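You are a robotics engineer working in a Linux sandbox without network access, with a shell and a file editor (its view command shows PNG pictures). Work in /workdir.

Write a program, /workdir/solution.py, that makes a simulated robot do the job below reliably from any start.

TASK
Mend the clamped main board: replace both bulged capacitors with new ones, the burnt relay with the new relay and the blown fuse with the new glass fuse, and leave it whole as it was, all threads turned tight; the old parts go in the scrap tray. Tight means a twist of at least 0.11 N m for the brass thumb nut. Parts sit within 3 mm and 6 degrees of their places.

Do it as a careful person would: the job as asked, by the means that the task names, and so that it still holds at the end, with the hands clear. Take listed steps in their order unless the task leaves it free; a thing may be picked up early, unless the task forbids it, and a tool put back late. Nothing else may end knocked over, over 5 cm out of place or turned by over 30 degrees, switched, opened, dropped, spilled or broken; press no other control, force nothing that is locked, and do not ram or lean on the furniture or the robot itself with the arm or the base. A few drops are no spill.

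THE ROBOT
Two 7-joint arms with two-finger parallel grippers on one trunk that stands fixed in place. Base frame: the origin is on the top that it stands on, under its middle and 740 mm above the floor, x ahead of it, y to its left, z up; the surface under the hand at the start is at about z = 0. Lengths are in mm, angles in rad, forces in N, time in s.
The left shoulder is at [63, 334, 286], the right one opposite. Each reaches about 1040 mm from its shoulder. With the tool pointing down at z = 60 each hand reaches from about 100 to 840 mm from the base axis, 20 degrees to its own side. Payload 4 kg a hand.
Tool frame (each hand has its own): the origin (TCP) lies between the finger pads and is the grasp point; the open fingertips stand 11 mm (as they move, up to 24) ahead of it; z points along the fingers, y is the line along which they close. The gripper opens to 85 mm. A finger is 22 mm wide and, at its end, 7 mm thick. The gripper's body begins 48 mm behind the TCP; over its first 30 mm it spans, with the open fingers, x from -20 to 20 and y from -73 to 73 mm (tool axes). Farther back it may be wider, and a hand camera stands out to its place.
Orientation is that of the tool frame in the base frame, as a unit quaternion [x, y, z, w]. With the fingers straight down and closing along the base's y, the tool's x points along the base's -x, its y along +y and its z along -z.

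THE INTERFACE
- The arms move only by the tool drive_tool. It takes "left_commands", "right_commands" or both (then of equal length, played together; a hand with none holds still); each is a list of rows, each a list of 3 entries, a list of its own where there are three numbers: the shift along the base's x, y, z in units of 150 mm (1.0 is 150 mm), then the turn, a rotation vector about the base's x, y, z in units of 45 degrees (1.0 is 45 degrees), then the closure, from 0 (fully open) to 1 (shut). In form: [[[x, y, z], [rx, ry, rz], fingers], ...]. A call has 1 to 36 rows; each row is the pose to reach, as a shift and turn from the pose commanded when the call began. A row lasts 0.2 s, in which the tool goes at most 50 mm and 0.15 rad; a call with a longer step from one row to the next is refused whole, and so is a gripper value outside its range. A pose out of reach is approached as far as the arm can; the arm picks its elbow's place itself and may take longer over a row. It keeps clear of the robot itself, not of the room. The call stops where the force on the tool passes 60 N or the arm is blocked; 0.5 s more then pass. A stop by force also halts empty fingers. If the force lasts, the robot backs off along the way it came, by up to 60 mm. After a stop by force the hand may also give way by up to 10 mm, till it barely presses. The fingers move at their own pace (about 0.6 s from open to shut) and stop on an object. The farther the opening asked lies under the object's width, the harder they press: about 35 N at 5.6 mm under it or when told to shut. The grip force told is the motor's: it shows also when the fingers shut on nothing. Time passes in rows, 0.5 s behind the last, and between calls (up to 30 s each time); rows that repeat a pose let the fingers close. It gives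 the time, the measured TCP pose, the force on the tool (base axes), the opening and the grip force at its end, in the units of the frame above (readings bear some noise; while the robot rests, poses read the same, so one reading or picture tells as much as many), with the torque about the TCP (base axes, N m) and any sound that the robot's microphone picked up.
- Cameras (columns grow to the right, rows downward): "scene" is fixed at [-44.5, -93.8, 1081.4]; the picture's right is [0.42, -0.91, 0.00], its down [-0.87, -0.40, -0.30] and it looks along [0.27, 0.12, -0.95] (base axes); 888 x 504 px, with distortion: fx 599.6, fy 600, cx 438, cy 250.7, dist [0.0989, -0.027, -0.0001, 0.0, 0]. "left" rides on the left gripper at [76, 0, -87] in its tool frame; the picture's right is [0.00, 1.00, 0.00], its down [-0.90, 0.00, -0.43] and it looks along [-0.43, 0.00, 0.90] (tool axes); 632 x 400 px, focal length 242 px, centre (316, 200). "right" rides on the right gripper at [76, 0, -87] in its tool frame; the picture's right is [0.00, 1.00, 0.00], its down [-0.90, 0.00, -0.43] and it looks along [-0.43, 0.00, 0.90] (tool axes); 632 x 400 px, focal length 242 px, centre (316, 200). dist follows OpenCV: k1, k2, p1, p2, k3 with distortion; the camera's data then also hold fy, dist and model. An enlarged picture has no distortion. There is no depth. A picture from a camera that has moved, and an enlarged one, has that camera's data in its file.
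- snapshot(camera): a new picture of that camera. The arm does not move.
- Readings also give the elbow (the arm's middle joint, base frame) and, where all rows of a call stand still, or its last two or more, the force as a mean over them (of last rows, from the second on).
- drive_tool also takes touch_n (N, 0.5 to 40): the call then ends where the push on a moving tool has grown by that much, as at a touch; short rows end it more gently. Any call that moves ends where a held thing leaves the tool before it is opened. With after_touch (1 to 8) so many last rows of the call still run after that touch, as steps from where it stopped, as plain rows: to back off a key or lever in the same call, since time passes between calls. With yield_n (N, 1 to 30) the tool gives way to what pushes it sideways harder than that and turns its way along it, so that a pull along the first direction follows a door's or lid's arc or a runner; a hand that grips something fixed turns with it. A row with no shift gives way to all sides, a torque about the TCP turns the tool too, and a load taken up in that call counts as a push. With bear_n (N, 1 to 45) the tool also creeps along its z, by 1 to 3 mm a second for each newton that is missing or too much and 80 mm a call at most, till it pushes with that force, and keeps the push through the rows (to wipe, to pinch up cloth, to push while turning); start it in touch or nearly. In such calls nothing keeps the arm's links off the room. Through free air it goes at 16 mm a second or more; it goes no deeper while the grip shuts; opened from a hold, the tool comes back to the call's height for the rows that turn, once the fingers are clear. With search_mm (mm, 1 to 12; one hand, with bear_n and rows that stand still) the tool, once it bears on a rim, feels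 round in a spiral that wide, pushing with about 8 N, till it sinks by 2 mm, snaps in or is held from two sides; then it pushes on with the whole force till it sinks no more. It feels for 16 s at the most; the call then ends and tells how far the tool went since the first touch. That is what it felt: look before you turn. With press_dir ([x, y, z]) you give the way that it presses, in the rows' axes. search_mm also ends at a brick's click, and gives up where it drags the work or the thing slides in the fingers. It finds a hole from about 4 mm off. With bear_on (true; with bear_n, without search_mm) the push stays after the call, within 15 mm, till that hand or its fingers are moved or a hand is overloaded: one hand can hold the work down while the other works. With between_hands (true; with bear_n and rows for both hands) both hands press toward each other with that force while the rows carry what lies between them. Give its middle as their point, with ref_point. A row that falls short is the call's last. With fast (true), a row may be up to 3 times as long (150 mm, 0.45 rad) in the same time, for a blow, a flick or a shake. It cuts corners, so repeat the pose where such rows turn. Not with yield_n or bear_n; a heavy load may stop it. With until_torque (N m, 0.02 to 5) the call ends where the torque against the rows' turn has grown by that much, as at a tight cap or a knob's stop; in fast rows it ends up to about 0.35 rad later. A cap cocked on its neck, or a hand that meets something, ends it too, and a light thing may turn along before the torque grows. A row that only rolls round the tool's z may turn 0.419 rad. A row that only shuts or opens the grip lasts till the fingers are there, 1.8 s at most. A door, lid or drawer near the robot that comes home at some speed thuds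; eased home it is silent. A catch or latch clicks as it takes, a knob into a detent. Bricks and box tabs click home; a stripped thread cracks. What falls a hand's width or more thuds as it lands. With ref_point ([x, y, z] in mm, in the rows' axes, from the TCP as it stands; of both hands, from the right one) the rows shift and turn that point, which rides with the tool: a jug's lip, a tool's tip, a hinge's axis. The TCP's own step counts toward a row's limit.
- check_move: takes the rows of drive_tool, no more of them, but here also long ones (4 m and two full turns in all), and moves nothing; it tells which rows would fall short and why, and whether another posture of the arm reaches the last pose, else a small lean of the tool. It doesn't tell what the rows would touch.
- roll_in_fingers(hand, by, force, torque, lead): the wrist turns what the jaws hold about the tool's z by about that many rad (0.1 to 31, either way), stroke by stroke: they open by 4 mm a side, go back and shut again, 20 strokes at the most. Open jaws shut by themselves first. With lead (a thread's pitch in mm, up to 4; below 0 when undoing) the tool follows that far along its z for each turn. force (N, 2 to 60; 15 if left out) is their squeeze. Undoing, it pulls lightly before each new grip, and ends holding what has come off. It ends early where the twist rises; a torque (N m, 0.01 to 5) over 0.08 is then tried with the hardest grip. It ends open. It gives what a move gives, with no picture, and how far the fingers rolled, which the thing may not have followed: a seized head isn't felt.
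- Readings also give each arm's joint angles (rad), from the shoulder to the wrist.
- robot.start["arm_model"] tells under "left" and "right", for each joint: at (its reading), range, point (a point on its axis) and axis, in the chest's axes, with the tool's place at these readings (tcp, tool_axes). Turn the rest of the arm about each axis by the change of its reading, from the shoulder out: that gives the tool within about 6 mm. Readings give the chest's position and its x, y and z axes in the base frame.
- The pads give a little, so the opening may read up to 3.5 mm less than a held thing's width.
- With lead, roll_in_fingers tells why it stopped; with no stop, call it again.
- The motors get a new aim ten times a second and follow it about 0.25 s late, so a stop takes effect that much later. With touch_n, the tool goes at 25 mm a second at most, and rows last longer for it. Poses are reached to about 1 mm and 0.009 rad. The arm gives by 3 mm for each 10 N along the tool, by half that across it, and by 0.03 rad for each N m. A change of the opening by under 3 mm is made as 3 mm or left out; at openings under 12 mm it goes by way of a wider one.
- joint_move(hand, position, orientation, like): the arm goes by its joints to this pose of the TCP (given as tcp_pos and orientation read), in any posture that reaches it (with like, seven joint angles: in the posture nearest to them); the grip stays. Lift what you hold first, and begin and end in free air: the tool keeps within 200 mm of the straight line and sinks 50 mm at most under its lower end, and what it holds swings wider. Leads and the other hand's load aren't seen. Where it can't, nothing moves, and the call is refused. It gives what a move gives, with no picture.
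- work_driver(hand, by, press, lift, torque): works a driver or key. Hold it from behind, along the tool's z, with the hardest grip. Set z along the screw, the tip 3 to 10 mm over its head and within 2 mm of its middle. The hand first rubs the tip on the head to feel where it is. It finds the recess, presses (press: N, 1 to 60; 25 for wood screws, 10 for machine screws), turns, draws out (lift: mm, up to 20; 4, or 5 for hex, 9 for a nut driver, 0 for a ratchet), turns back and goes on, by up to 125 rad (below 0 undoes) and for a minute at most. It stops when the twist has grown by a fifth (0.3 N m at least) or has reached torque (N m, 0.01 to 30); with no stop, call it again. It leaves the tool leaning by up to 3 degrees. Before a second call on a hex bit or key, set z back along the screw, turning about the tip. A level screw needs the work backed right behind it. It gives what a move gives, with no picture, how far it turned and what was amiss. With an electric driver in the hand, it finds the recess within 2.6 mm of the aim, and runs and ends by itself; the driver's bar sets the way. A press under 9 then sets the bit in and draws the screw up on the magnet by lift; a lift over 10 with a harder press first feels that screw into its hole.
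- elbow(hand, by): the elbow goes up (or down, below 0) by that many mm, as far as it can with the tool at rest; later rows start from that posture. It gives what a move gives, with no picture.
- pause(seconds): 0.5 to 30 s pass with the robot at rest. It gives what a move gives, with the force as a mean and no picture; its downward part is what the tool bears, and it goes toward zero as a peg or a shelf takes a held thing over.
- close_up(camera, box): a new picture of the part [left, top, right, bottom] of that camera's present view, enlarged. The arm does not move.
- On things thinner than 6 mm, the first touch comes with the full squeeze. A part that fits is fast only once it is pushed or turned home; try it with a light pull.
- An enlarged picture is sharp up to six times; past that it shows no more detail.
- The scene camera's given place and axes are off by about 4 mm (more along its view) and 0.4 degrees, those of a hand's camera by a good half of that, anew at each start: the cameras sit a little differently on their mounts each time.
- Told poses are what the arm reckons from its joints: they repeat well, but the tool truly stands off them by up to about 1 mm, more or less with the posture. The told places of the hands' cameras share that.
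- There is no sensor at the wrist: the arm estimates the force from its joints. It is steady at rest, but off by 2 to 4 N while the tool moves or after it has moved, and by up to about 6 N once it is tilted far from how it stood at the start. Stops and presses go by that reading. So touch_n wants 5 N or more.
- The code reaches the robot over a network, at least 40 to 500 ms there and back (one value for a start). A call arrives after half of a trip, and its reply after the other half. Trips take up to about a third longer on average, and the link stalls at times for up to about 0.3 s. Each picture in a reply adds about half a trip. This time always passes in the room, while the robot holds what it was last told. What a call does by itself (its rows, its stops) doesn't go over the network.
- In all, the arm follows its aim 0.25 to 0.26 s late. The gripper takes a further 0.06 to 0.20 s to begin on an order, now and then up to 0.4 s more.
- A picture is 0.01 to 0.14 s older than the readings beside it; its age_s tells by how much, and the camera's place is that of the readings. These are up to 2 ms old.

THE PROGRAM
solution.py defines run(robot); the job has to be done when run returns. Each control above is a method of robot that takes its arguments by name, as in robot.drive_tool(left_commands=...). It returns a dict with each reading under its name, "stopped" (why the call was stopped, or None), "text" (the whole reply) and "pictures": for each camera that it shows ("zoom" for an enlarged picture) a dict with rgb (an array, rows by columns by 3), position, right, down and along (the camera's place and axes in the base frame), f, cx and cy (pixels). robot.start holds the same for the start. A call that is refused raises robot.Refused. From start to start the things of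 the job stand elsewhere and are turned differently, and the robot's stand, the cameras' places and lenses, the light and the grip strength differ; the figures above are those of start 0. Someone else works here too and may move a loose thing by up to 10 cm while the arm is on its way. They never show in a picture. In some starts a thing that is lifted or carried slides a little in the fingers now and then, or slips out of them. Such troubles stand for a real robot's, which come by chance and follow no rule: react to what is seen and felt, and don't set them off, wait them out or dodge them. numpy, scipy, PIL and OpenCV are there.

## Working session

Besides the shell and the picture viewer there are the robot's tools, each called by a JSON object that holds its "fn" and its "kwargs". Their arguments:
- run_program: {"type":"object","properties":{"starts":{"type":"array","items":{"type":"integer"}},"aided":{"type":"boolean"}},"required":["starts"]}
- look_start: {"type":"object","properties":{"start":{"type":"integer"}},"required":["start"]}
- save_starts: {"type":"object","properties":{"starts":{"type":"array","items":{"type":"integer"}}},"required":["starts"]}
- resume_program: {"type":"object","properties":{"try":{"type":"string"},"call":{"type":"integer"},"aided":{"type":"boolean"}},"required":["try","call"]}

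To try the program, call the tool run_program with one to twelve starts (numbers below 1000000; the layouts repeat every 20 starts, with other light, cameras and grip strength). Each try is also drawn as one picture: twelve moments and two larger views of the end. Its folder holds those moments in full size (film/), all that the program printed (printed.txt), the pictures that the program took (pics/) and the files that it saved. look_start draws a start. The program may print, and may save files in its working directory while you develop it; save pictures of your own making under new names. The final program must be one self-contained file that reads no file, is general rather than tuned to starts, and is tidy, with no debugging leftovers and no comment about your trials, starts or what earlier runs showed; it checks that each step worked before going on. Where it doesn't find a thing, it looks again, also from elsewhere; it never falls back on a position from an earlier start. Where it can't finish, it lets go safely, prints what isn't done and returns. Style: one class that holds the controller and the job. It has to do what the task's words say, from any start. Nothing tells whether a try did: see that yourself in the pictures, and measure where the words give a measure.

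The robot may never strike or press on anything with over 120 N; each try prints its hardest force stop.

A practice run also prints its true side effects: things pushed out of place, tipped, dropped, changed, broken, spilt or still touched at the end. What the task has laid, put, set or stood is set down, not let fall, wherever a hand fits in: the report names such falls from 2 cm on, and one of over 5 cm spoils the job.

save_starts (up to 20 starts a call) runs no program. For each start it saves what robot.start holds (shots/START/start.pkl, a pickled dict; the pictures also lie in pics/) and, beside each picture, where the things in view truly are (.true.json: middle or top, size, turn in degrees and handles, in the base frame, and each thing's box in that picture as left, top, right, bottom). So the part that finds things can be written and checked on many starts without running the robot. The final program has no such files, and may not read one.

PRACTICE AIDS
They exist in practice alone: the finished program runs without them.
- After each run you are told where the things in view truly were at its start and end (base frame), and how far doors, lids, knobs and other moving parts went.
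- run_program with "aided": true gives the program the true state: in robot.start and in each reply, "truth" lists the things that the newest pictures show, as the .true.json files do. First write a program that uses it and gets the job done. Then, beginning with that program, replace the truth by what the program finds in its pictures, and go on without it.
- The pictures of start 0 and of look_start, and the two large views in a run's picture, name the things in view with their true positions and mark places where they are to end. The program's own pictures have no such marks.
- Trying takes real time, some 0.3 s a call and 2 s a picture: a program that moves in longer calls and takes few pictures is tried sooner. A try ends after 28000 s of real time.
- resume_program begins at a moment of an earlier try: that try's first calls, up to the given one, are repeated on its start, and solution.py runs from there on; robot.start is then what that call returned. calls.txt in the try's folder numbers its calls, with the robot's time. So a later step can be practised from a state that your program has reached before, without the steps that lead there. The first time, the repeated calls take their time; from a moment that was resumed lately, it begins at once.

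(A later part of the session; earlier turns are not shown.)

```bash
cd /workdir && ls && wc -l src/*.py
```

```text
base.py
build.py
c1.py
c2.py
c3.py
c4.py
c5.py
c6.py
c7.py
d1.py
d2.py
d3.py
d4.py
dbg.py
dev.py
e1.py
e2.py
e3.py
e4.py
e5.py
e6.py
e7.py
e8.py
ed.py
fake.py
flag.py
job.py
kin.py
lay.py
layouts.py
lg.py
mont.py
o1.txt
o2.txt
ortho.py
pics
runs
shots
solution.py
src
start0
summ.py
summ2.py
t1.py
t2.py
t3.py
v
vw.py
   266 src/p0_head.py
   455 src/p1_motion.py
   386 src/p2_vision.py
   231 src/p2x_finding.py
   336 src/p3_handling.py
   335 src/p4_job.py
  2009 total
```

```bash
cd /workdir && cat src/p0_head.py
```

```text
"""Mend the clamped main board with two arms and their hand cameras.

Lengths are in mm, forces in N. A pose is a 4 x 4 matrix in the base frame.
The board's frame lies on the bench under the middle of the shield cover, with y along the cover.
A part's frame lies in the middle of its underside, with z up and its stripe or triangle toward -x.
"""
from itertools import product

import cv2
import numpy as np
from scipy.optimize import least_squares
from scipy.spatial.transform import Rotation

LEFT, RIGHT = "left", "right"
OTHER = {LEFT: RIGHT, RIGHT: LEFT}
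UP = np.array([0.0, 0.0, 1.0])
DOWN = np.diag([-1.0, 1.0, -1.0, 1.0])
RESTING = (0.1, 0.0, 1.55, 0.0, 1.49)  # joints 2 to 6 of an arm that waits
FAR = 40.0  # gaps wider than this all count the same

# The board's drawing, in the board's frame.
BOARD_TOP = 35.5
COVER_TOP = 83.3
STUD_TOP = 90.0
STUDS = (89.0, -89.0)
CAPACITOR_SOCKETS = (54.0, 18.0, -18.0)
RELAY_SOCKET = -54.0
FUSE_SEAT = (-49.0, 0.0, 46.0)
SPARE_FUSE = (-84.0, 0.0, 31.0)  # in the foam's frame
THREAD_PITCH = 0.8
TIGHT = 0.2  # N m
COLLAR = (6.75, 4.0)  # radius and height of the nut's foot
COVER_LIFT, COVER_SLIDE = 13.0, 210.0  # the cover's ends are open, so just over the studs it can slide off

# Half extents along x and y, corner radius and height of each part's body.
BODIES = {
    "capacitor": (11.0, 11.0, 11.0, 40.0),
    "relay": (14.0, 7.0, 0.0, 26.0),
    "fuse": (3.15, 3.15, 3.15, 32.0),
    "nut": (9.2, 9.2, 9.2, 14.0),
    "cover": (26.0, 102.0, 0.0, 47.5),
    "tray": (75.0, 60.0, 12.0, 28.0),
    "foam": (108.5, 26.5, 0.0, 20.0),
}
PINS = {"capacitor": ((-5, 0), (5, 0)), "relay": ((-8, -4), (-8, 4), (8, 0))}
HOLES = {"capacitor": (3.0, 3.0), "relay": (4.6, 2.4)}
PIN_LENGTH = 6.0
FOOT_GRIP = {"capacitor": 14.0, "relay": 10.0}  # how much of a body the fingers cover from below
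TOP_GRIP = {"capacitor": 20.0, "relay": 13.0, "nut": 11.5, "cover": 20.0}  # and from above
NEW_PARTS = ("first new capacitor", "second new capacitor", "new relay")
HOVER = 55.0
OFFSETS = np.array([(0, 0, 0), (0, 0, 0), (0, 1, 0), (0, -1, 0), (1, 0, 0), (-1, 0, 0), (1, 1, 0), (-1, -1, 0), (1, -1, 0),
                    (-1, 1, 0)], float)  # tried in turn where a part misses its place
DOT_PITCH = np.array([6.667, 6.643])  # of the 6 x 21 dots on the cover

# Each colour's hue among log(red / green) and log(blue / green), the hue's spread, the saturations where the colour
# begins and is full, and the share of these that glare takes away.
COLOURS = {"board": (-43, 0, 0.08, 0.25, 0), "foam": (17, 0, 0.1, 0.2, 0), "tray": (-1, 0, 0.35, 0.6, 0.3),
           "capacitor": (110, 0, 0.16, 0.34, 0), "relay": (-75, 8, 0.2, 0.45, 0.55), "nut": (-76, 3, 0.12, 0.34, 0.3)}

# The board seen from above: colour, height, then x from, x to, y from, y to and weight of each patch.
BOARD_PATTERN = [
    ("board", 36, [(-85, 168, -132, 132, -1), (-65, 148, -112, 112, 1), (-30, 30, -104, 104, 0)]),
    ("board", 83, [(-45, 45, -100, 100, 1), (-26, 26, -100, 100, -2)]),
    ("nut", 95, [(-8, 8, 81, 97, 10), (-8, 8, -97, -81, 10)]),
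]

LEAFLET = (210.0, 298.0, 27.0)  # half its width, the length of its face and how far that leans back
LAMP = (90, 310, -610, -490, 765, 1200)

# What stands fixed round the board: x from, x to, y from, y to, height.
FIXTURES = {
    "board": [(-66, 148, -140, 114, 36), (-21, 103, -149, -137, 42), (-21, 103, 112, 123, 42),
              (-21, 103, -170, -147, 8), (-21, 103, 121, 145, 8), (-59, -48, -122, -90, 47),
              (36, 146, -130, 105, 40), (52, 146, -130, 105, 54)],
    "tall parts": [(68, 142, -122, 97, 98)],
    "clips": [(-56, -42, -18, -10, 50), (-56, -42, 10, 18, 50)],
    "walls": [(435, 900, -900, 1500, 2000), (-900, 900, -900, -610, 2000)],
    "next bench": [(-100, 435, 395, 700, 90), (225, 435, 375, 900, 275), (-300, 435, 640, 1500, 330)],
}


def pose(place=(0, 0, 0), axes=np.eye(3)):
    frame = np.eye(4)
    frame[:3, :3], frame[:3, 3] = axes, place
    return frame


def shift(x=0.0, y=0.0, z=0.0):
    return pose((x, y, z))


def turn(axis, degrees):
    frame = np.eye(4)
    i, j = {"x": (1, 2), "y": (2, 0), "z": (0, 1)}[axis]
    cos, sin = np.cos(np.radians(degrees)), np.sin(np.radians(degrees))
    frame[i, i], frame[i, j], frame[j, i], frame[j, j] = cos, -sin, sin, cos
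    return frame


def twist(six):
    """The pose that is shifted by the first three numbers and turned by the last three."""
    return pose(six[:3], Rotation.from_rotvec(six[3:]).as_matrix())


def inverse(frame):
    return np.linalg.inv(frame)


def carry(frame, points):
    """Points of a frame (or of a stack of frames) in the frame's parent."""
    return np.asarray(points, float) @ np.swapaxes(frame[..., :3, :3], -1, -2) + (
        frame[:3, 3] if frame.ndim == 2 else frame[..., None, :3, 3])


def difference(start, goal):
    """The shift and the rotation vector that lead from one pose (or stack of poses) to another."""
    rotation = goal[..., :3, :3] @ np.swapaxes(start[..., :3, :3], -1, -2)
    return goal[..., :3, 3] - start[..., :3, 3], Rotation.from_matrix(rotation).as_rotvec()


def norm(vectors):
    return np.linalg.norm(vectors, axis=-1)


def unit(vectors):
    return vectors / np.maximum(norm(vectors), 1e-9)[..., None]


def solid(frame, x0, x1, y0, y1, z0, z1, radius=0.0):
    """A box in a frame, its upright edges rounded by the radius."""
    half = np.array([(x1 - x0) / 2 - radius, (y1 - y0) / 2 - radius, (z1 - z0) / 2])
    return frame @ shift((x0 + x1) / 2, (y0 + y1) / 2, (z0 + z1) / 2), half, radius


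def fingertip(width):
    """How far the fingertips stand ahead of the TCP at this opening."""
    return 23.7 - 0.9 * (57.2 - np.sqrt(57.2 ** 2 - (width / 2 - 4.7) ** 2))


def sample(image, pixels):
    """An image's values at a grid of pixels; zero outside."""
    pixels = np.clip(pixels, -9, 9000).astype(np.float32)
    return cv2.remap(image, pixels[..., 0], pixels[..., 1], cv2.INTER_LINEAR)


def blur(image, radius):
    return cv2.GaussianBlur(image, (0, 0), radius)


def lattice(xs, ys, z=0.0):
    return np.stack(np.broadcast_arrays(np.asarray(xs, float)[:, None], ys, z), axis=-1)


def kind_of(name):
    return name.split()[-1]


def middle_of(name, frame):
    return carry(frame, (0, 0, BODIES[kind_of(name)][3] / 2))


def corners_of(name, frame, spare=0.0):
    half_x, half_y, _, height = BODIES[kind_of(name)]
    return carry(frame, rings(half_x + spare, half_y + spare, 0, -spare, height + spare))


def lowest(name, frame):
    """The height of a part's lowest point."""
    kind, up = kind_of(name), frame[2, :3]
    low = -width_of(name, frame, UP) / 2 + up[2] * BODIES[kind][3] / 2
    return frame[2, 3] + min(low, *(up @ (x, y, -PIN_LENGTH) for x, y in PINS.get(kind, ())), np.inf)


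def width_of(name, frame, direction):
    """How wide a part's body is along a direction."""
    half_x, half_y, radius, height = BODIES[kind_of(name)]
    x, y, z = np.abs(direction @ frame[:3, :3])
    return 2 * ((half_x - radius) * x + (half_y - radius) * y + radius * np.hypot(x, y)) + height * z


def squared(name, frame, direction):
    """A part turned about its middle by the least that lays a face, or its round side, square to a direction."""
    half_x, _, radius, _ = BODIES[kind_of(name)]
    local = direction @ frame[:3, :3]
    if radius == half_x and abs(local[2]) < 0.75:
        normal = unit(local * (1, 1, 0))
    else:
        normal = np.sign(local) * (np.abs(local) == np.abs(local).max())
    rotation = Rotation.align_vectors([direction], [frame[:3, :3] @ normal])[0].as_matrix()
    middle = middle_of(name, frame)
    return pose(middle, rotation) @ shift(*-middle) @ frame


def rings(half_x, half_y, radius, *heights):
    """The corners of a rounded rectangle at some heights."""
    angles = np.radians(np.arange(5, 360, 10))
    around = np.c_[np.cos(angles), np.sin(angles)]
    ring = np.unique(np.sign(around) * (half_x - radius, half_y - radius) + radius * around, axis=0)
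    return np.array([(*corner, z) for z in heights for corner in ring])


def sleeve_print():
    """The white print on a capacitor: a row for each degree round it, two columns for each mm of its height."""
    white = np.zeros((360, 80), np.float32)
    white[145:215] = 1
    for start in (14, 35, 56):
        white[172:188, start:start + 11] = 0
    for word, start, end in (("150uF", 10, 41), ("400V", 44, 70)):
        sheet = cv2.putText(np.zeros((120, 500), np.uint8), word, (20, 100), cv2.FONT_HERSHEY_SIMPLEX, 3, 255, 13)
        x, y, width, height = cv2.boundingRect(sheet)
        letters = cv2.resize(sheet[y:y + height, x:x + width], (end - start, 21), interpolation=cv2.INTER_AREA)
        white[73:94, start:end] = white[266:287, start:end] = letters / 255
    return blur(white, 0.8)


SLEEVE = sleeve_print()

# Each thing's convex pieces and flat marks: their corners, the way a mark faces, and whether the thing's colour
# lies inside (1) or outside (-1) of their edges.
SHAPES = {
    "capacitor": [(np.vstack([rings(11, 11, 11, 0.6, 39.4), rings(10.4, 10.4, 10.4, 0, 40)]), None, 1),
                  (rings(9.1, 9.1, 9.1, 40), UP, -1)],
    "relay": [(rings(14, 7, 0.8, 0.2, 25.8), None, 1),
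              (np.array([(-11.2, 0, 26), (-4.6, 4.4, 26), (-4.6, -4.4, 26)]), UP, -1)],
    "nut": [(np.vstack([rings(9.1, 9.1, 9.1, 4, 14), rings(6.75, 6.75, 6.75, 0)]), None, 1),
            (rings(9.1, 9.1, 9.1, 14), UP, 0), (rings(2.6, 2.6, 2.6, 14), UP, 0),
            (rings(6.75, 6.75, 6.75, 0), -UP, 0), (rings(2.8, 2.8, 2.8, 0), -UP, 0)],
    "fuse": [(rings(3.15, 3.15, 3.15, 0, 32), None, 0), (rings(3.0, 3.0, 3.0, 6.4, 25.6), None, 0)],
    "tray": [(rings(75, 60, 12, 0, 28), None, 1)],
    "foam": [(rings(108.5, 26.5, 0, 0, 20), None, 1)],
}


class NoWay(RuntimeError):
    """No collision-free way was found, and nothing has been touched."""


class Mender:
    def __init__(self, robot):
        self.robot = robot
        self.now = dict(robot.start)
        self.random = np.random.default_rng(0)
        self.arms = {hand: self.read_arm(hand) for hand in OTHER}
        self.aim = {hand: self.tool(hand) for hand in OTHER}
        self.closure = {hand: 0.0 for hand in OTHER}
        self.held = {hand: None for hand in OTHER}  # name, and pose in the tool's frame
        self.grip_width = {hand: 0.0 for hand in OTHER}
        self.mount = {hand: inverse(self.tool(hand)) @ self.told_camera(robot.start["pictures"][hand])
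                      for hand in OTHER}
        self.mount_error = {hand: np.eye(4) for hand in OTHER}
        self.cast = {camera: self.colour_cast(picture) for camera, picture in robot.start["pictures"].items()}
        self.board = None
        self.bias = {hand: np.eye(4) for hand in OTHER}  # from the board to where each arm reckons it to be
        self.seats = {}  # where each of the board's parts belongs
        self.things = {}  # the pose of each part that is not in a hand
        self.fitted = set()  # parts that are fast in their places
        self.astray = set()  # parts that have to be looked for
        self.worn = set()  # parts that are to be scrapped
        self.solids = {
            "bench": [solid(np.eye(4), -2000, 2000, -2000, 2000, -500, 0)],
            "trunk": [solid(np.eye(4), -50, 50, -50, 50, 0, 106, 50),
                      solid(np.eye(4), -120, 83, -26, 26, 0, 108),
                      solid(shift(z=104) @ turn("y", -14), -24, 24, -24, 24, 0, 700, 24),
                      solid(np.eye(4), -320, -20, -120, 120, 640, 950)],
        }
```

```bash
cd /workdir && cat src/p1_motion.py
```

```text
    # ---------------------------------------------------------------- readings

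    def call(self, control, **arguments):
        reply = getattr(self.robot, control)(**arguments)
        self.now.update(reply)
        return reply

    def tool(self, hand):
        return pose(self.now[hand + "_tcp_pos"], Rotation.from_quat(self.now[hand + "_orientation"]).as_matrix())

    def joints(self, hand):
        return np.array(self.now[hand + "_joint angles"], float)

    def opening(self, hand):
        return float(self.now[hand + "_opening"])

    def force(self, hand):
        return np.array(self.now[hand + "_wrist_force"], float)

    def height(self, hand):
        return float(self.now[hand + "_tcp_pos"][2])

    def heard(self, *sounds):
        lines = [line for line in self.now["text"].splitlines() if "heard" in line]
        return any(sound in line for line in lines for sound in sounds)

    # ---------------------------------------------------------------- kinematics

    def read_arm(self, hand):
        model, chest = self.robot.start["arm_model"][hand], np.array(self.robot.start["chest position"])
        axes = unit(np.array(model["axis"], float))
        cross = np.cross(axes[:, None], -np.eye(3))
        tool_axes = Rotation.from_matrix(np.array(model["tool_axes"]).T).as_matrix()
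        return {"at": np.array(model["at"]), "range": np.array(model["range"]), "axes": axes, "cross": cross,
                "points": np.array(model["point"]) + chest, "tool": pose(np.array(model["tcp"]) + chest, tool_axes)}

    def forward(self, hand, joints):
        """Tool poses, joint points and joint axes for a stack of postures."""
        arm = self.arms[hand]
        angles = (joints - arm["at"])[:, :, None, None]
        steps = np.eye(3) + np.sin(angles) * arm["cross"] + (1 - np.cos(angles)) * (arm["cross"] @ arm["cross"])
        frames = np.tile(np.eye(4), (len(joints), 1, 1))
        points, axes = np.empty((2, len(joints), 7, 3))
        for i, (point, axis) in enumerate(zip(arm["points"], arm["axes"])):
            points[:, i] = frames[:, :3, :3] @ point + frames[:, :3, 3]
            axes[:, i] = frames[:, :3, :3] @ axis
            frames[:, :3, :3] = frames[:, :3, :3] @ steps[:, i]
            frames[:, :3, 3] = points[:, i] - frames[:, :3, :3] @ point
        return frames @ arm["tool"], points, axes

    def converge(self, hand, joints, goals, rounds, inset=0.0):
        """Least-norm steps toward the goals, as the arm takes them; also how well each posture serves."""
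        low, high = self.arms[hand]["range"].T
        for _ in range(rounds):
            tools, points, axes = self.forward(hand, joints)
            way, rotation = difference(tools, goals)
            error = np.hstack([way / 300, rotation])
            jacobian = np.concatenate([np.cross(axes, tools[:, None, :3, 3] - points) / 300, axes], axis=2)
            square = jacobian.transpose(0, 2, 1) @ jacobian
            damping = 1e-5 + 0.02 * (error ** 2).sum(axis=1)[:, None, None]
            step = (jacobian @ np.linalg.solve(square + damping * np.eye(6), error[..., None]))[..., 0]
            step *= np.minimum(1, 0.5 / np.maximum(np.abs(step).max(axis=1), 1e-9))[:, None]
            joints = np.clip(joints + step, low + inset, high - inset)
        ease = np.minimum(np.sqrt(np.abs(np.linalg.eigvalsh(square)[:, 0])),
                          2 * np.minimum(joints - low, high - joints).min(axis=1))
        return joints, np.where(norm(error) < 0.004, ease, 0.0)

    @staticmethod
    def fill_in(tracks):
        """Tracks of poses with the straight ways between them filled in."""
        filled = [tracks[:, 0]]
        for start, goal in zip(tracks.swapaxes(0, 1), tracks.swapaxes(0, 1)[1:]):
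            way, rotation = difference(start, goal)
            count = int(np.ceil(max(norm(way).max() / 14, norm(rotation).max() / 0.2, 1)))
            for share in np.arange(1, count + 1) / count:
                step = start.copy()
                step[:, :3, :3] = Rotation.from_rotvec(rotation * share).as_matrix() @ start[:, :3, :3]
                step[:, :3, 3] += way * share
                filled.append(step)
        return np.stack(filled, axis=1)

    def follow(self, hand, joints, tracks):
        """The postures that the arm passes along filled-in tracks, and the least ease on the way."""
        passed, least = [], np.ones(len(joints))
        for goals in tracks.swapaxes(0, 1):
            joints, ease = self.converge(hand, joints, goals, 3)
            passed.append(joints)
            least = np.minimum(least, ease)
        return np.stack(passed, axis=1), least

    # ---------------------------------------------------------------- clearance

    @staticmethod
    def hand_shape(width):
        """Balls (x, y, z, radius) that cover the gripper, camera and wrist, in the tool's frame."""
        half, tip, shut = width / 2, fingertip(width), 1 - width / 85
        finger = [(x, half + y, tip, 0) for x in (-11, 0, 11) for y in (0, 6.6)]
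        finger += [(x, half + 3.3, tip - back, 3.4) for x in (-8, 8) for back in (4, 12, 21, 30)]
        finger += [(x, half + 10, tip - back, 3.7) for x in (-4, 4) for back in (10, 17, 24, 31)]
        finger += [(x, half + y, tip - back, 6.5) for x in (-8, 8) for y, back in ((9, 41), (17, 46), (25.5, 50))]
        finger += [(x, half + 7, tip - 58, 8) for x in (-13, 13)]
        knuckle, elbow = np.array([half + 25.5, tip - 50]), np.array([65 - 8 * shut, 22 * shut - 86])
        finger += [(x, *(knuckle + (elbow - knuckle) * share), 9) for x in (-7, 7) for share in (0.33, 0.67, 1)]
        finger += [(0, 21, -75, 26), (62, 24, -153, 31)]
        middle = [(83, 0, -98, 26), (55, 0, -115, 15), (-42, 0, -104, 31), (0, 0, -112, 44), (0, 0, -150, 47),
                  (0, 0, -190, 47), (0, 0, -230, 47), (0, 0, -270, 56), (0, 0, -309, 68)]
        return np.vstack([finger, np.array(finger) * [1, -1, 1, 1], middle])

    @staticmethod
    def part_shape(name):
        """Balls that cover a part, in its own frame."""
        half_x, half_y, _, height = BODIES[kind_of(name)]
        radius = min(half_x, half_y, height / 2, 13)
        low = radius - PIN_LENGTH * (kind_of(name) in PINS)
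        spans = ((radius - half_x, half_x - radius), (radius - half_y, half_y - radius), (low, height - radius))
        counts = [int(np.ceil((b - a) / (1.6 * radius))) + 1 for a, b in spans]
        centres = list(product(*(np.linspace(*span, count) for span, count in zip(spans, counts))))
        return np.c_[centres, np.full(len(centres), 1.25 * radius)]

    def load_shape(self, hand):
        """Balls that cover what the hand holds, in the tool's frame."""
        if not self.held[hand]:
            return np.zeros((0, 4))
        name, grip = self.held[hand]
        return self.placed(self.part_shape(name), grip)

    @staticmethod
    def placed(shape, frames):
        centres = carry(frames, shape[:, :3])
        return np.concatenate([centres, np.broadcast_to(shape[:, 3:], centres.shape[:-1] + (1,))], axis=-1)

    @staticmethod
    def arm_shape(points):
        """Balls over the column (4), the upper arm (7) and the forearm (4) for stacks of joint points."""
        shoulder, elbow, wrist = points[:, 1], points[:, 3], points[:, 5]
        centres = [points[:, 0] * [1, 1, 0] + [0, 0, z] for z in (25, 85, 145, 205)]
        centres += [shoulder + (elbow - shoulder) * share for share in (0, 0.17, 0.33, 0.5, 0.67, 0.83, 1)]
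        centres += [elbow + (wrist - elbow) * share for share in (0.2, 0.4, 0.6, 0.8)]
        radii = np.array([58, 58, 58, 64, 80, 76, 68, 64, 68, 78, 86, 78, 66, 60, 66], float)
        return np.concatenate([np.stack(centres, axis=1), np.tile(radii[:, None], (len(points), 1, 1))], axis=2)

    def body(self, hand, joints=None, width=None):
        """Balls over a whole arm, as it stands or in the given posture."""
        tools, points, _ = self.forward(hand, np.array([self.joints(hand) if joints is None else joints]))
        shape = self.hand_shape(self.opening(hand) if width is None else width)
        if joints is None:
            shape = np.vstack([shape, self.load_shape(hand)])
        return np.vstack([self.arm_shape(points)[0], self.placed(shape, tools[0])])

    def obstacles(self, skip=()):
        found = [each for name, solids in self.solids.items() if name not in skip for each in solids]
        for name, frame in self.things.items():
            if name not in skip and name not in self.astray:
                half_x, half_y, radius, height = BODIES[kind_of(name)]
                if name == "tray":
                    found += [solid(frame, side * half_x - 2.5, side * half_x + 2.5, -half_y, half_y, 0, height)
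                              for side in (0.98, -0.98)]
                    found += [solid(frame, -half_x, half_x, side * half_y - 2.5, side * half_y + 2.5, 0, height)
                              for side in (0.98, -0.98)]
                    height = 4
                found.append(solid(frame, -half_x, half_x, -half_y, half_y, 0, height, radius))
        return found

    def gaps(self, balls, skip=(), others=None):
        """The distance from each ball to the nearest obstacle or other ball."""
        centres, radii = balls[..., :3].reshape(-1, 3), balls[..., 3].reshape(-1)
        gaps = np.full(len(radii), FAR)
        low, high = (centres - radii[:, None] - FAR).T.copy(), (centres + radii[:, None] + FAR).T.copy()

        def near(middle, reach):
            close = (low[2] < middle[2] + reach[2]) & (high[2] > middle[2] - reach[2])
            for axis in (0, 1):
                close &= (low[axis] < middle[axis] + reach[axis]) & (high[axis] > middle[axis] - reach[axis])
            return np.flatnonzero(close)

        for frame, half, radius in self.obstacles(skip):
            which = near(frame[:3, 3], np.abs(frame[:3, :3]) @ half + radius)
            if len(which):
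                x, y, z = (np.abs((centres[which] - frame[:3, 3]) @ frame[:3, :3]) - half).T
                flat = np.hypot(np.maximum(x, 0), np.maximum(y, 0)) + np.minimum(np.maximum(x, y), 0) - radius
                gap = np.hypot(np.maximum(flat, 0), np.maximum(z, 0)) + np.minimum(np.maximum(flat, z), 0)
                gaps[which] = np.minimum(gaps[which], gap - radii[which])
        for group in [] if others is None else np.array_split(others, 1 + len(others) // 14):
            first, last = (group[:, :3] - group[:, 3:]).min(axis=0), (group[:, :3] + group[:, 3:]).max(axis=0)
            which = near((first + last) / 2, (last - first) / 2)
            if len(which):
                gap = (norm(centres[which, None] - group[:, :3]) - group[:, 3]).min(axis=1)
                gaps[which] = np.minimum(gaps[which], gap - radii[which])
        return gaps.reshape(balls.shape[:-1])

    def arm_gaps(self, hand, joints, shape, others):
        """The gap of the arm's links to everything, the hand included, for a stack of postures."""
        tools, points, _ = self.forward(hand, joints)
        links = self.arm_shape(points)
        outer = self.placed(shape[shape[:, 3] > 8.5], tools)
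        inner = norm(outer[:, :, None, :3] - links[:, None, :8, :3]) - outer[:, :, None, 3] - links[:, None, :8, 3]
        return np.minimum(self.gaps(links[:, 5:], others=others).min(axis=1), inner.min(axis=(1, 2))), tools

    # ---------------------------------------------------------------- planning

    def rank(self, hand, options, width, skip, others, slack):
        """Of options (cost, poses): those in reach that leave the hand room, best first; all costs; all tracks."""
        if not options:
            return np.zeros(0, int), None, None
        shape = self.hand_shape(self.opening(hand) if width is None else width)
        tracks = self.fill_in(np.array([poses for _, poses in options]))
        room = self.gaps(self.placed(shape, tracks), skip, others)
        costs = np.array([cost for cost, _ in options], float)
        costs += 0.15 * np.maximum(0, 10 - room[:, :, shape[:, 3] > 6].min(axis=(1, 2)))
        room = room.min(axis=(1, 2))
        if self.held[hand]:
            load = self.placed(self.load_shape(hand), tracks[:, 0])
            room = np.minimum(room, self.gaps(load, skip, others).min(axis=1))
        spans = norm(carry(tracks, [(0, 0, -309)])[:, :, 0] - self.arms[hand]["points"][1])
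        usable = np.flatnonzero((room >= slack) & (spans.max(axis=1) < 730) & (spans.min(axis=1) > 250))
        return usable[np.argsort(costs[usable], kind="stable")], costs, tracks

    @staticmethod
    def strain(ease, gap):
        return 0.06 * np.maximum(0, 30 - gap) + 8 * np.maximum(0, 0.3 - ease)

    def postures(self, hand, options, width=None, skip=(), others=None, slack=0.5, batches=8):
        """For options (cost, poses), yields the index and first and last posture of those that work, best first."""
        shape = self.hand_shape(self.opening(hand) if width is None else width)
        others = self.body(OTHER[hand]) if others is None else others
        usable, costs, tracks = self.rank(hand, options, width, skip, others, slack)
        low, high = self.arms[hand]["range"].T
        for first in range(0, min(len(usable), 10 * batches), 10):
            which = np.repeat(usable[first:first + 10], 24)
            seeds = self.random.uniform(low, high, (len(which), 7))
            seeds[:, 1] = np.abs(seeds[:, 1]) / 2
            seeds[::3] = self.joints(hand) + self.random.normal(0, 0.5, (len(seeds[::3]), 7))
            seeds[::24] = self.joints(hand)
            joints, ease = self.converge(hand, seeds, tracks[which, 0], 40, inset=0.08)
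            which, joints = which[ease > 0.08], joints[ease > 0.08]
            if not len(which):
                continue
            passed, ease = self.follow(hand, joints, tracks[which])
            gap = self.arm_gaps(hand, passed.reshape(-1, 7), shape, others)[0].reshape(len(which), -1).min(axis=1)
            travel = np.abs(joints - self.joints(hand)) * [1.5, 1.5, 1.2, 1.2, 0.8, 0.8, 0.4]
            wound = (passed[:, [0, -1]] ** 2 @ [0.05, 0.1, 0.15, 0, 0.15, 0, 0.12]).mean(axis=1)
            total = costs[which] + 0.3 * norm(travel) + wound + self.strain(ease, gap)
            for i in [i for i in np.argsort(total) if ease[i] > 0.08 and gap[i] > 0][:6]:
                yield which[i], passed[i, 0], passed[i, -1]

    def route(self, hand, goal):
        """Postures that lead from the present one to the goal without touching anything, or None."""
        start, others = self.joints(hand), self.body(OTHER[hand])
        shape = np.vstack([self.hand_shape(self.opening(hand)), self.load_shape(hand)])
        ends = np.array([start, goal])

        def room(joints):
            gap, tools = self.arm_gaps(hand, joints, shape, others)
            return np.minimum(gap, self.gaps(self.placed(shape, tools), others=others).min(axis=1))

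        spare = room(ends) - 1

        def free(a, b):
            stride = np.abs(b - a) @ [700, 700, 500, 500, 300, 300, 110]
            joints = np.linspace(a, b, int(stride / 24) + 3)
            wanted = np.minimum(14, (spare + 25 * norm(joints[:, None] - ends)).min(axis=1))
            return all((room(joints[part]) >= wanted[part]).all() for part in (slice(2, None, 5), slice(None)))

        if free(start, goal):
            return [goal]
        tools = self.forward(hand, ends)[0]
        for rise in (40, 90, 160, 260):
            raised = tools.copy()
            raised[:, 2, 3] = np.maximum(tools[:, 2, 3], tools[:, 2, 3].min() + rise)
            path = [start, *self.converge(hand, ends, raised, 15, inset=0.05)[0], goal]
            if all(free(a, b) for a, b in zip(path, path[1:])):
                return self.shortened(path, free)
        path = self.grow_trees(hand, start, goal, free)
        return path and self.shortened(path, free)

    def grow_trees(self, hand, start, goal, free):
        """Grows random trees of postures from both ends till they meet."""
        low, high = self.arms[hand]["range"].T
        trees = ([[start]], [[goal]])

        def nearest(tree, joints):
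            return tree[np.argmin([norm(branch[-1] - joints) for branch in tree])]

        for attempt in range(500):
            side = attempt % 2
            centre = start + (goal - start) * self.random.uniform()
            wish = np.clip(centre + self.random.normal(0, 0.3 + attempt / 400, 7), low + 0.2, high - 0.2)
            branch = nearest(trees[side], wish)
            tip = branch[-1] + (wish - branch[-1]) * min(1, self.random.uniform(0.2, 1) / norm(wish - branch[-1]))
            if free(branch[-1], tip):
                trees[side].append(branch + [tip])
                facing = nearest(trees[1 - side], tip)
                if free(tip, facing[-1]):
                    path = branch + [tip] + facing[::-1]
                    return path[::-1] if side else path
        return None

    @staticmethod
    def shortened(path, free):
        kept, at = [], 0
        while at < len(path) - 1:
            at = next(to for to in range(len(path) - 1, at, -1) if to == at + 1 or free(path[at], path[to]))
            kept.append(path[at])
        return kept

    # ---------------------------------------------------------------- moving

    def swing(self, hand, goal, splits=2):
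        """Goes straight in joint space, in pieces short enough for the tool to keep near a line."""
        start = self.joints(hand)
        tools = self.forward(hand, np.linspace(start, goal, 13))[0]
        places = tools[:, :3, 3]
        bulge = norm(places - np.linspace(places[0], places[-1], 13)).max()
        if bulge > 110 or places[:, 2].min() < min(places[0, 2], places[-1, 2]) - 30:
            return self.swing(hand, (start + goal) / 2, splits) and self.swing(hand, goal, splits)
        try:
            self.call("joint_move", hand=hand, position=places[-1].tolist(), like=goal.tolist(),
                      orientation=Rotation.from_matrix(tools[-1, :3, :3]).as_quat().tolist())
        except self.robot.Refused:
            if np.abs(goal - start).max() < 0.3:
                self.glide(hand, tools[-1])
                return True
            return splits > 0 and self.swing(hand, (start + goal) / 2, splits - 1) and self.swing(hand, goal, splits - 1)
        self.aim[hand] = self.tool(hand) if self.now["stopped"] else tools[-1]
        self.check_hold(hand)
        if self.now["stopped"]:
            raise RuntimeError(f"the {hand} arm was held up: {self.now['stopped']}")
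        return np.abs(self.joints(hand) - goal).max() < 0.25

    def travel(self, hand, goal):
        """Takes the arm to a posture along a free route; tells whether it got there."""
        for _ in range(2):
            if np.abs(goal - self.joints(hand)).max() < 0.004:
                return True
            path = self.route(hand, goal)
            if not path:
                break
            if all(self.swing(hand, joints) for joints in path):
                return True
        return False

    def convey(self, hand, options, width, skip, slack):
        """Carries a part to one of the options along straight lines, as low as is clear; returns its poses or None."""
        others, here = self.body(OTHER[hand]), self.aim[hand]
        shape = np.vstack([self.hand_shape(self.opening(hand)), self.load_shape(hand)])
        ranked = self.rank(hand, options, width, skip, others, slack)[0][:40]
        spare = self.gaps(self.placed(shape, here), others=others).min() - 1
        found = []
        for rise in (0, 15, 35, 60, 100, 150):
            if not len(ranked) or len(found) > 3:
                break
            firsts = np.array([options[index][1][0] for index in ranked])
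            ways = np.stack([np.broadcast_to(here, firsts.shape)] * 2 + [firsts] * 2, axis=1)
            ways[:, 1:3, 2, 3] += rise
            ways[:, 1, 2, 3] = np.maximum(ways[:, 1, 2, 3], ways[:, 2, 2, 3])
            if rise > 15:
                ways[:, 2, 2, 3] = np.maximum(ways[:, 2, 2, 3], ways[:, 1, 2, 3] - rise)
            tracks = self.fill_in(ways)
            room = self.gaps(self.placed(shape, tracks), others=others).min(axis=2)
            places = tracks[:, :, :3, 3]
            wanted = np.minimum(spare + 0.1 * norm(places - places[:, :1]),
                                room[:, -1:] - 1 + 0.1 * norm(places - places[:, -1:]))
            clear = np.flatnonzero((room >= np.minimum(wanted, 9)).all(axis=1))
            if not len(clear):
                continue
            ends = self.fill_in(np.array([options[index][1] for index in ranked[clear]]))
            passed, ease = self.follow(hand, np.tile(self.joints(hand), (len(clear), 1)),
                                       np.concatenate([tracks[clear], ends], axis=1))
            gap = self.arm_gaps(hand, passed.reshape(-1, 7), shape, others)[0].reshape(len(clear), -1).min(axis=1)
            found += [(options[ranked[i]][0] + rise / 40 + self.strain(ease[k], gap[k]), ranked[i], ways[i])
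                      for k, i in enumerate(clear) if ease[k] > 0.12 and gap[k] > 0]
        if not found:
            return None
        _, index, way = min(found, key=lambda each: each[0])
        for step in way[1:]:
            if self.apart(self.aim[hand], step) > 0.5:
                self.glide(hand, step)
        return options[index][1]

    def approach(self, hand, options, width=None, skip=(), slack=0.5):
        """Goes to the first pose of the best option whose poses can all be driven; returns that option's poses."""
        poses = self.convey(hand, options, width, skip, slack) if self.held[hand] else None
        if poses:
            return poses
        for tried, (index, joints, _) in enumerate(self.postures(hand, options, width, skip, slack=slack)):
            if self.travel(hand, joints):
                return options[index][1]
            if tried >= 5:
                break
        raise NoWay(f"the {hand} hand has no free way")

    def play(self, hand, way, rotation, count, dwell=0, pivot=np.zeros(3), **options):
        """Shifts the tool and turns it about a point (given from the TCP) evenly over so many rows, then dwells."""
        shares = np.minimum(np.arange(1, count + dwell + 1) / count, 1)[:, None]
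        turns = Rotation.from_rotvec(rotation * shares)
        shifts = way * shares + pivot - turns.as_matrix() @ pivot
        rows = [[(step / 150).tolist(), (rotation * share / (np.pi / 4)).tolist(), self.closure[hand]]
                for step, share in zip(shifts, shares)]
        self.call("drive_tool", **{hand + "_commands": rows}, **options)
        aim = self.aim[hand]
        self.aim[hand] = pose(aim[:3, 3] + shifts[-1], turns[-1].as_matrix() @ aim[:3, :3])
        if self.now["stopped"]:
            self.aim[hand] = self.tool(hand)
        self.check_hold(hand)

    def drive(self, hand, goal, pace=25.0, dwell=0, **options):
        """Goes straight to a pose, by at most pace mm a row."""
        way, rotation = difference(self.aim[hand], goal)
        count = int(np.clip(np.ceil(max(norm(way) / pace, norm(rotation) / 0.12)), 1, 36 - dwell))
        self.play(hand, way, rotation, count, dwell, **options)

    def glide(self, hand, goal, pace=25.0):
        """Goes straight through free air and makes sure that the tool got there."""
        for _ in range(2):
            self.drive(hand, goal, pace)
            way, rotation = difference(self.tool(hand), goal)
            if self.now["stopped"]:
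                break
            if norm(way) < 2.5 and norm(rotation) < 0.04:
                return
            self.aim[hand] = self.tool(hand)
        raise RuntimeError(f"the {hand} hand was held up: {self.now['stopped']}")

    def settle(self, hand, goal, within=0.25):
        """Trims the aim until the measured pose is on the goal."""
        for _ in range(4):
            way, rotation = difference(self.tool(hand), goal)
            if norm(way) < within and norm(rotation) < within / 50:
                break
            self.play(hand, way, rotation, 1 + int(max(norm(way) / 10, norm(rotation) / 0.1)), 1)

    def move_by(self, hand, x=0.0, y=0.0, z=0.0, pace=25.0, dwell=0, **options):
        self.drive(hand, shift(x, y, z) @ self.aim[hand], pace, dwell, **options)

    def set_fingers(self, hand, width):
        self.closure[hand] = float(np.clip(1 - width / 85, 0, 1))
        self.play(hand, np.zeros(3), np.zeros(3), 1)

    def check_hold(self, hand):
        if self.held[hand] and self.opening(hand) < self.grip_width[hand] - 3:
            name = self.let_go(hand)
            self.astray.add(name)
            raise RuntimeError(f"the {name} slipped out of the {hand} hand")

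    def let_go(self, hand):
        """Notes that the hand no longer has its part."""
        (name, grip), self.held[hand] = self.held[hand], None
        self.things[name] = self.tool(hand) @ grip
        return name

    @staticmethod
    def apart(first, second):
        way, rotation = difference(first, second)
        return norm(way) + 30 * norm(rotation)
```

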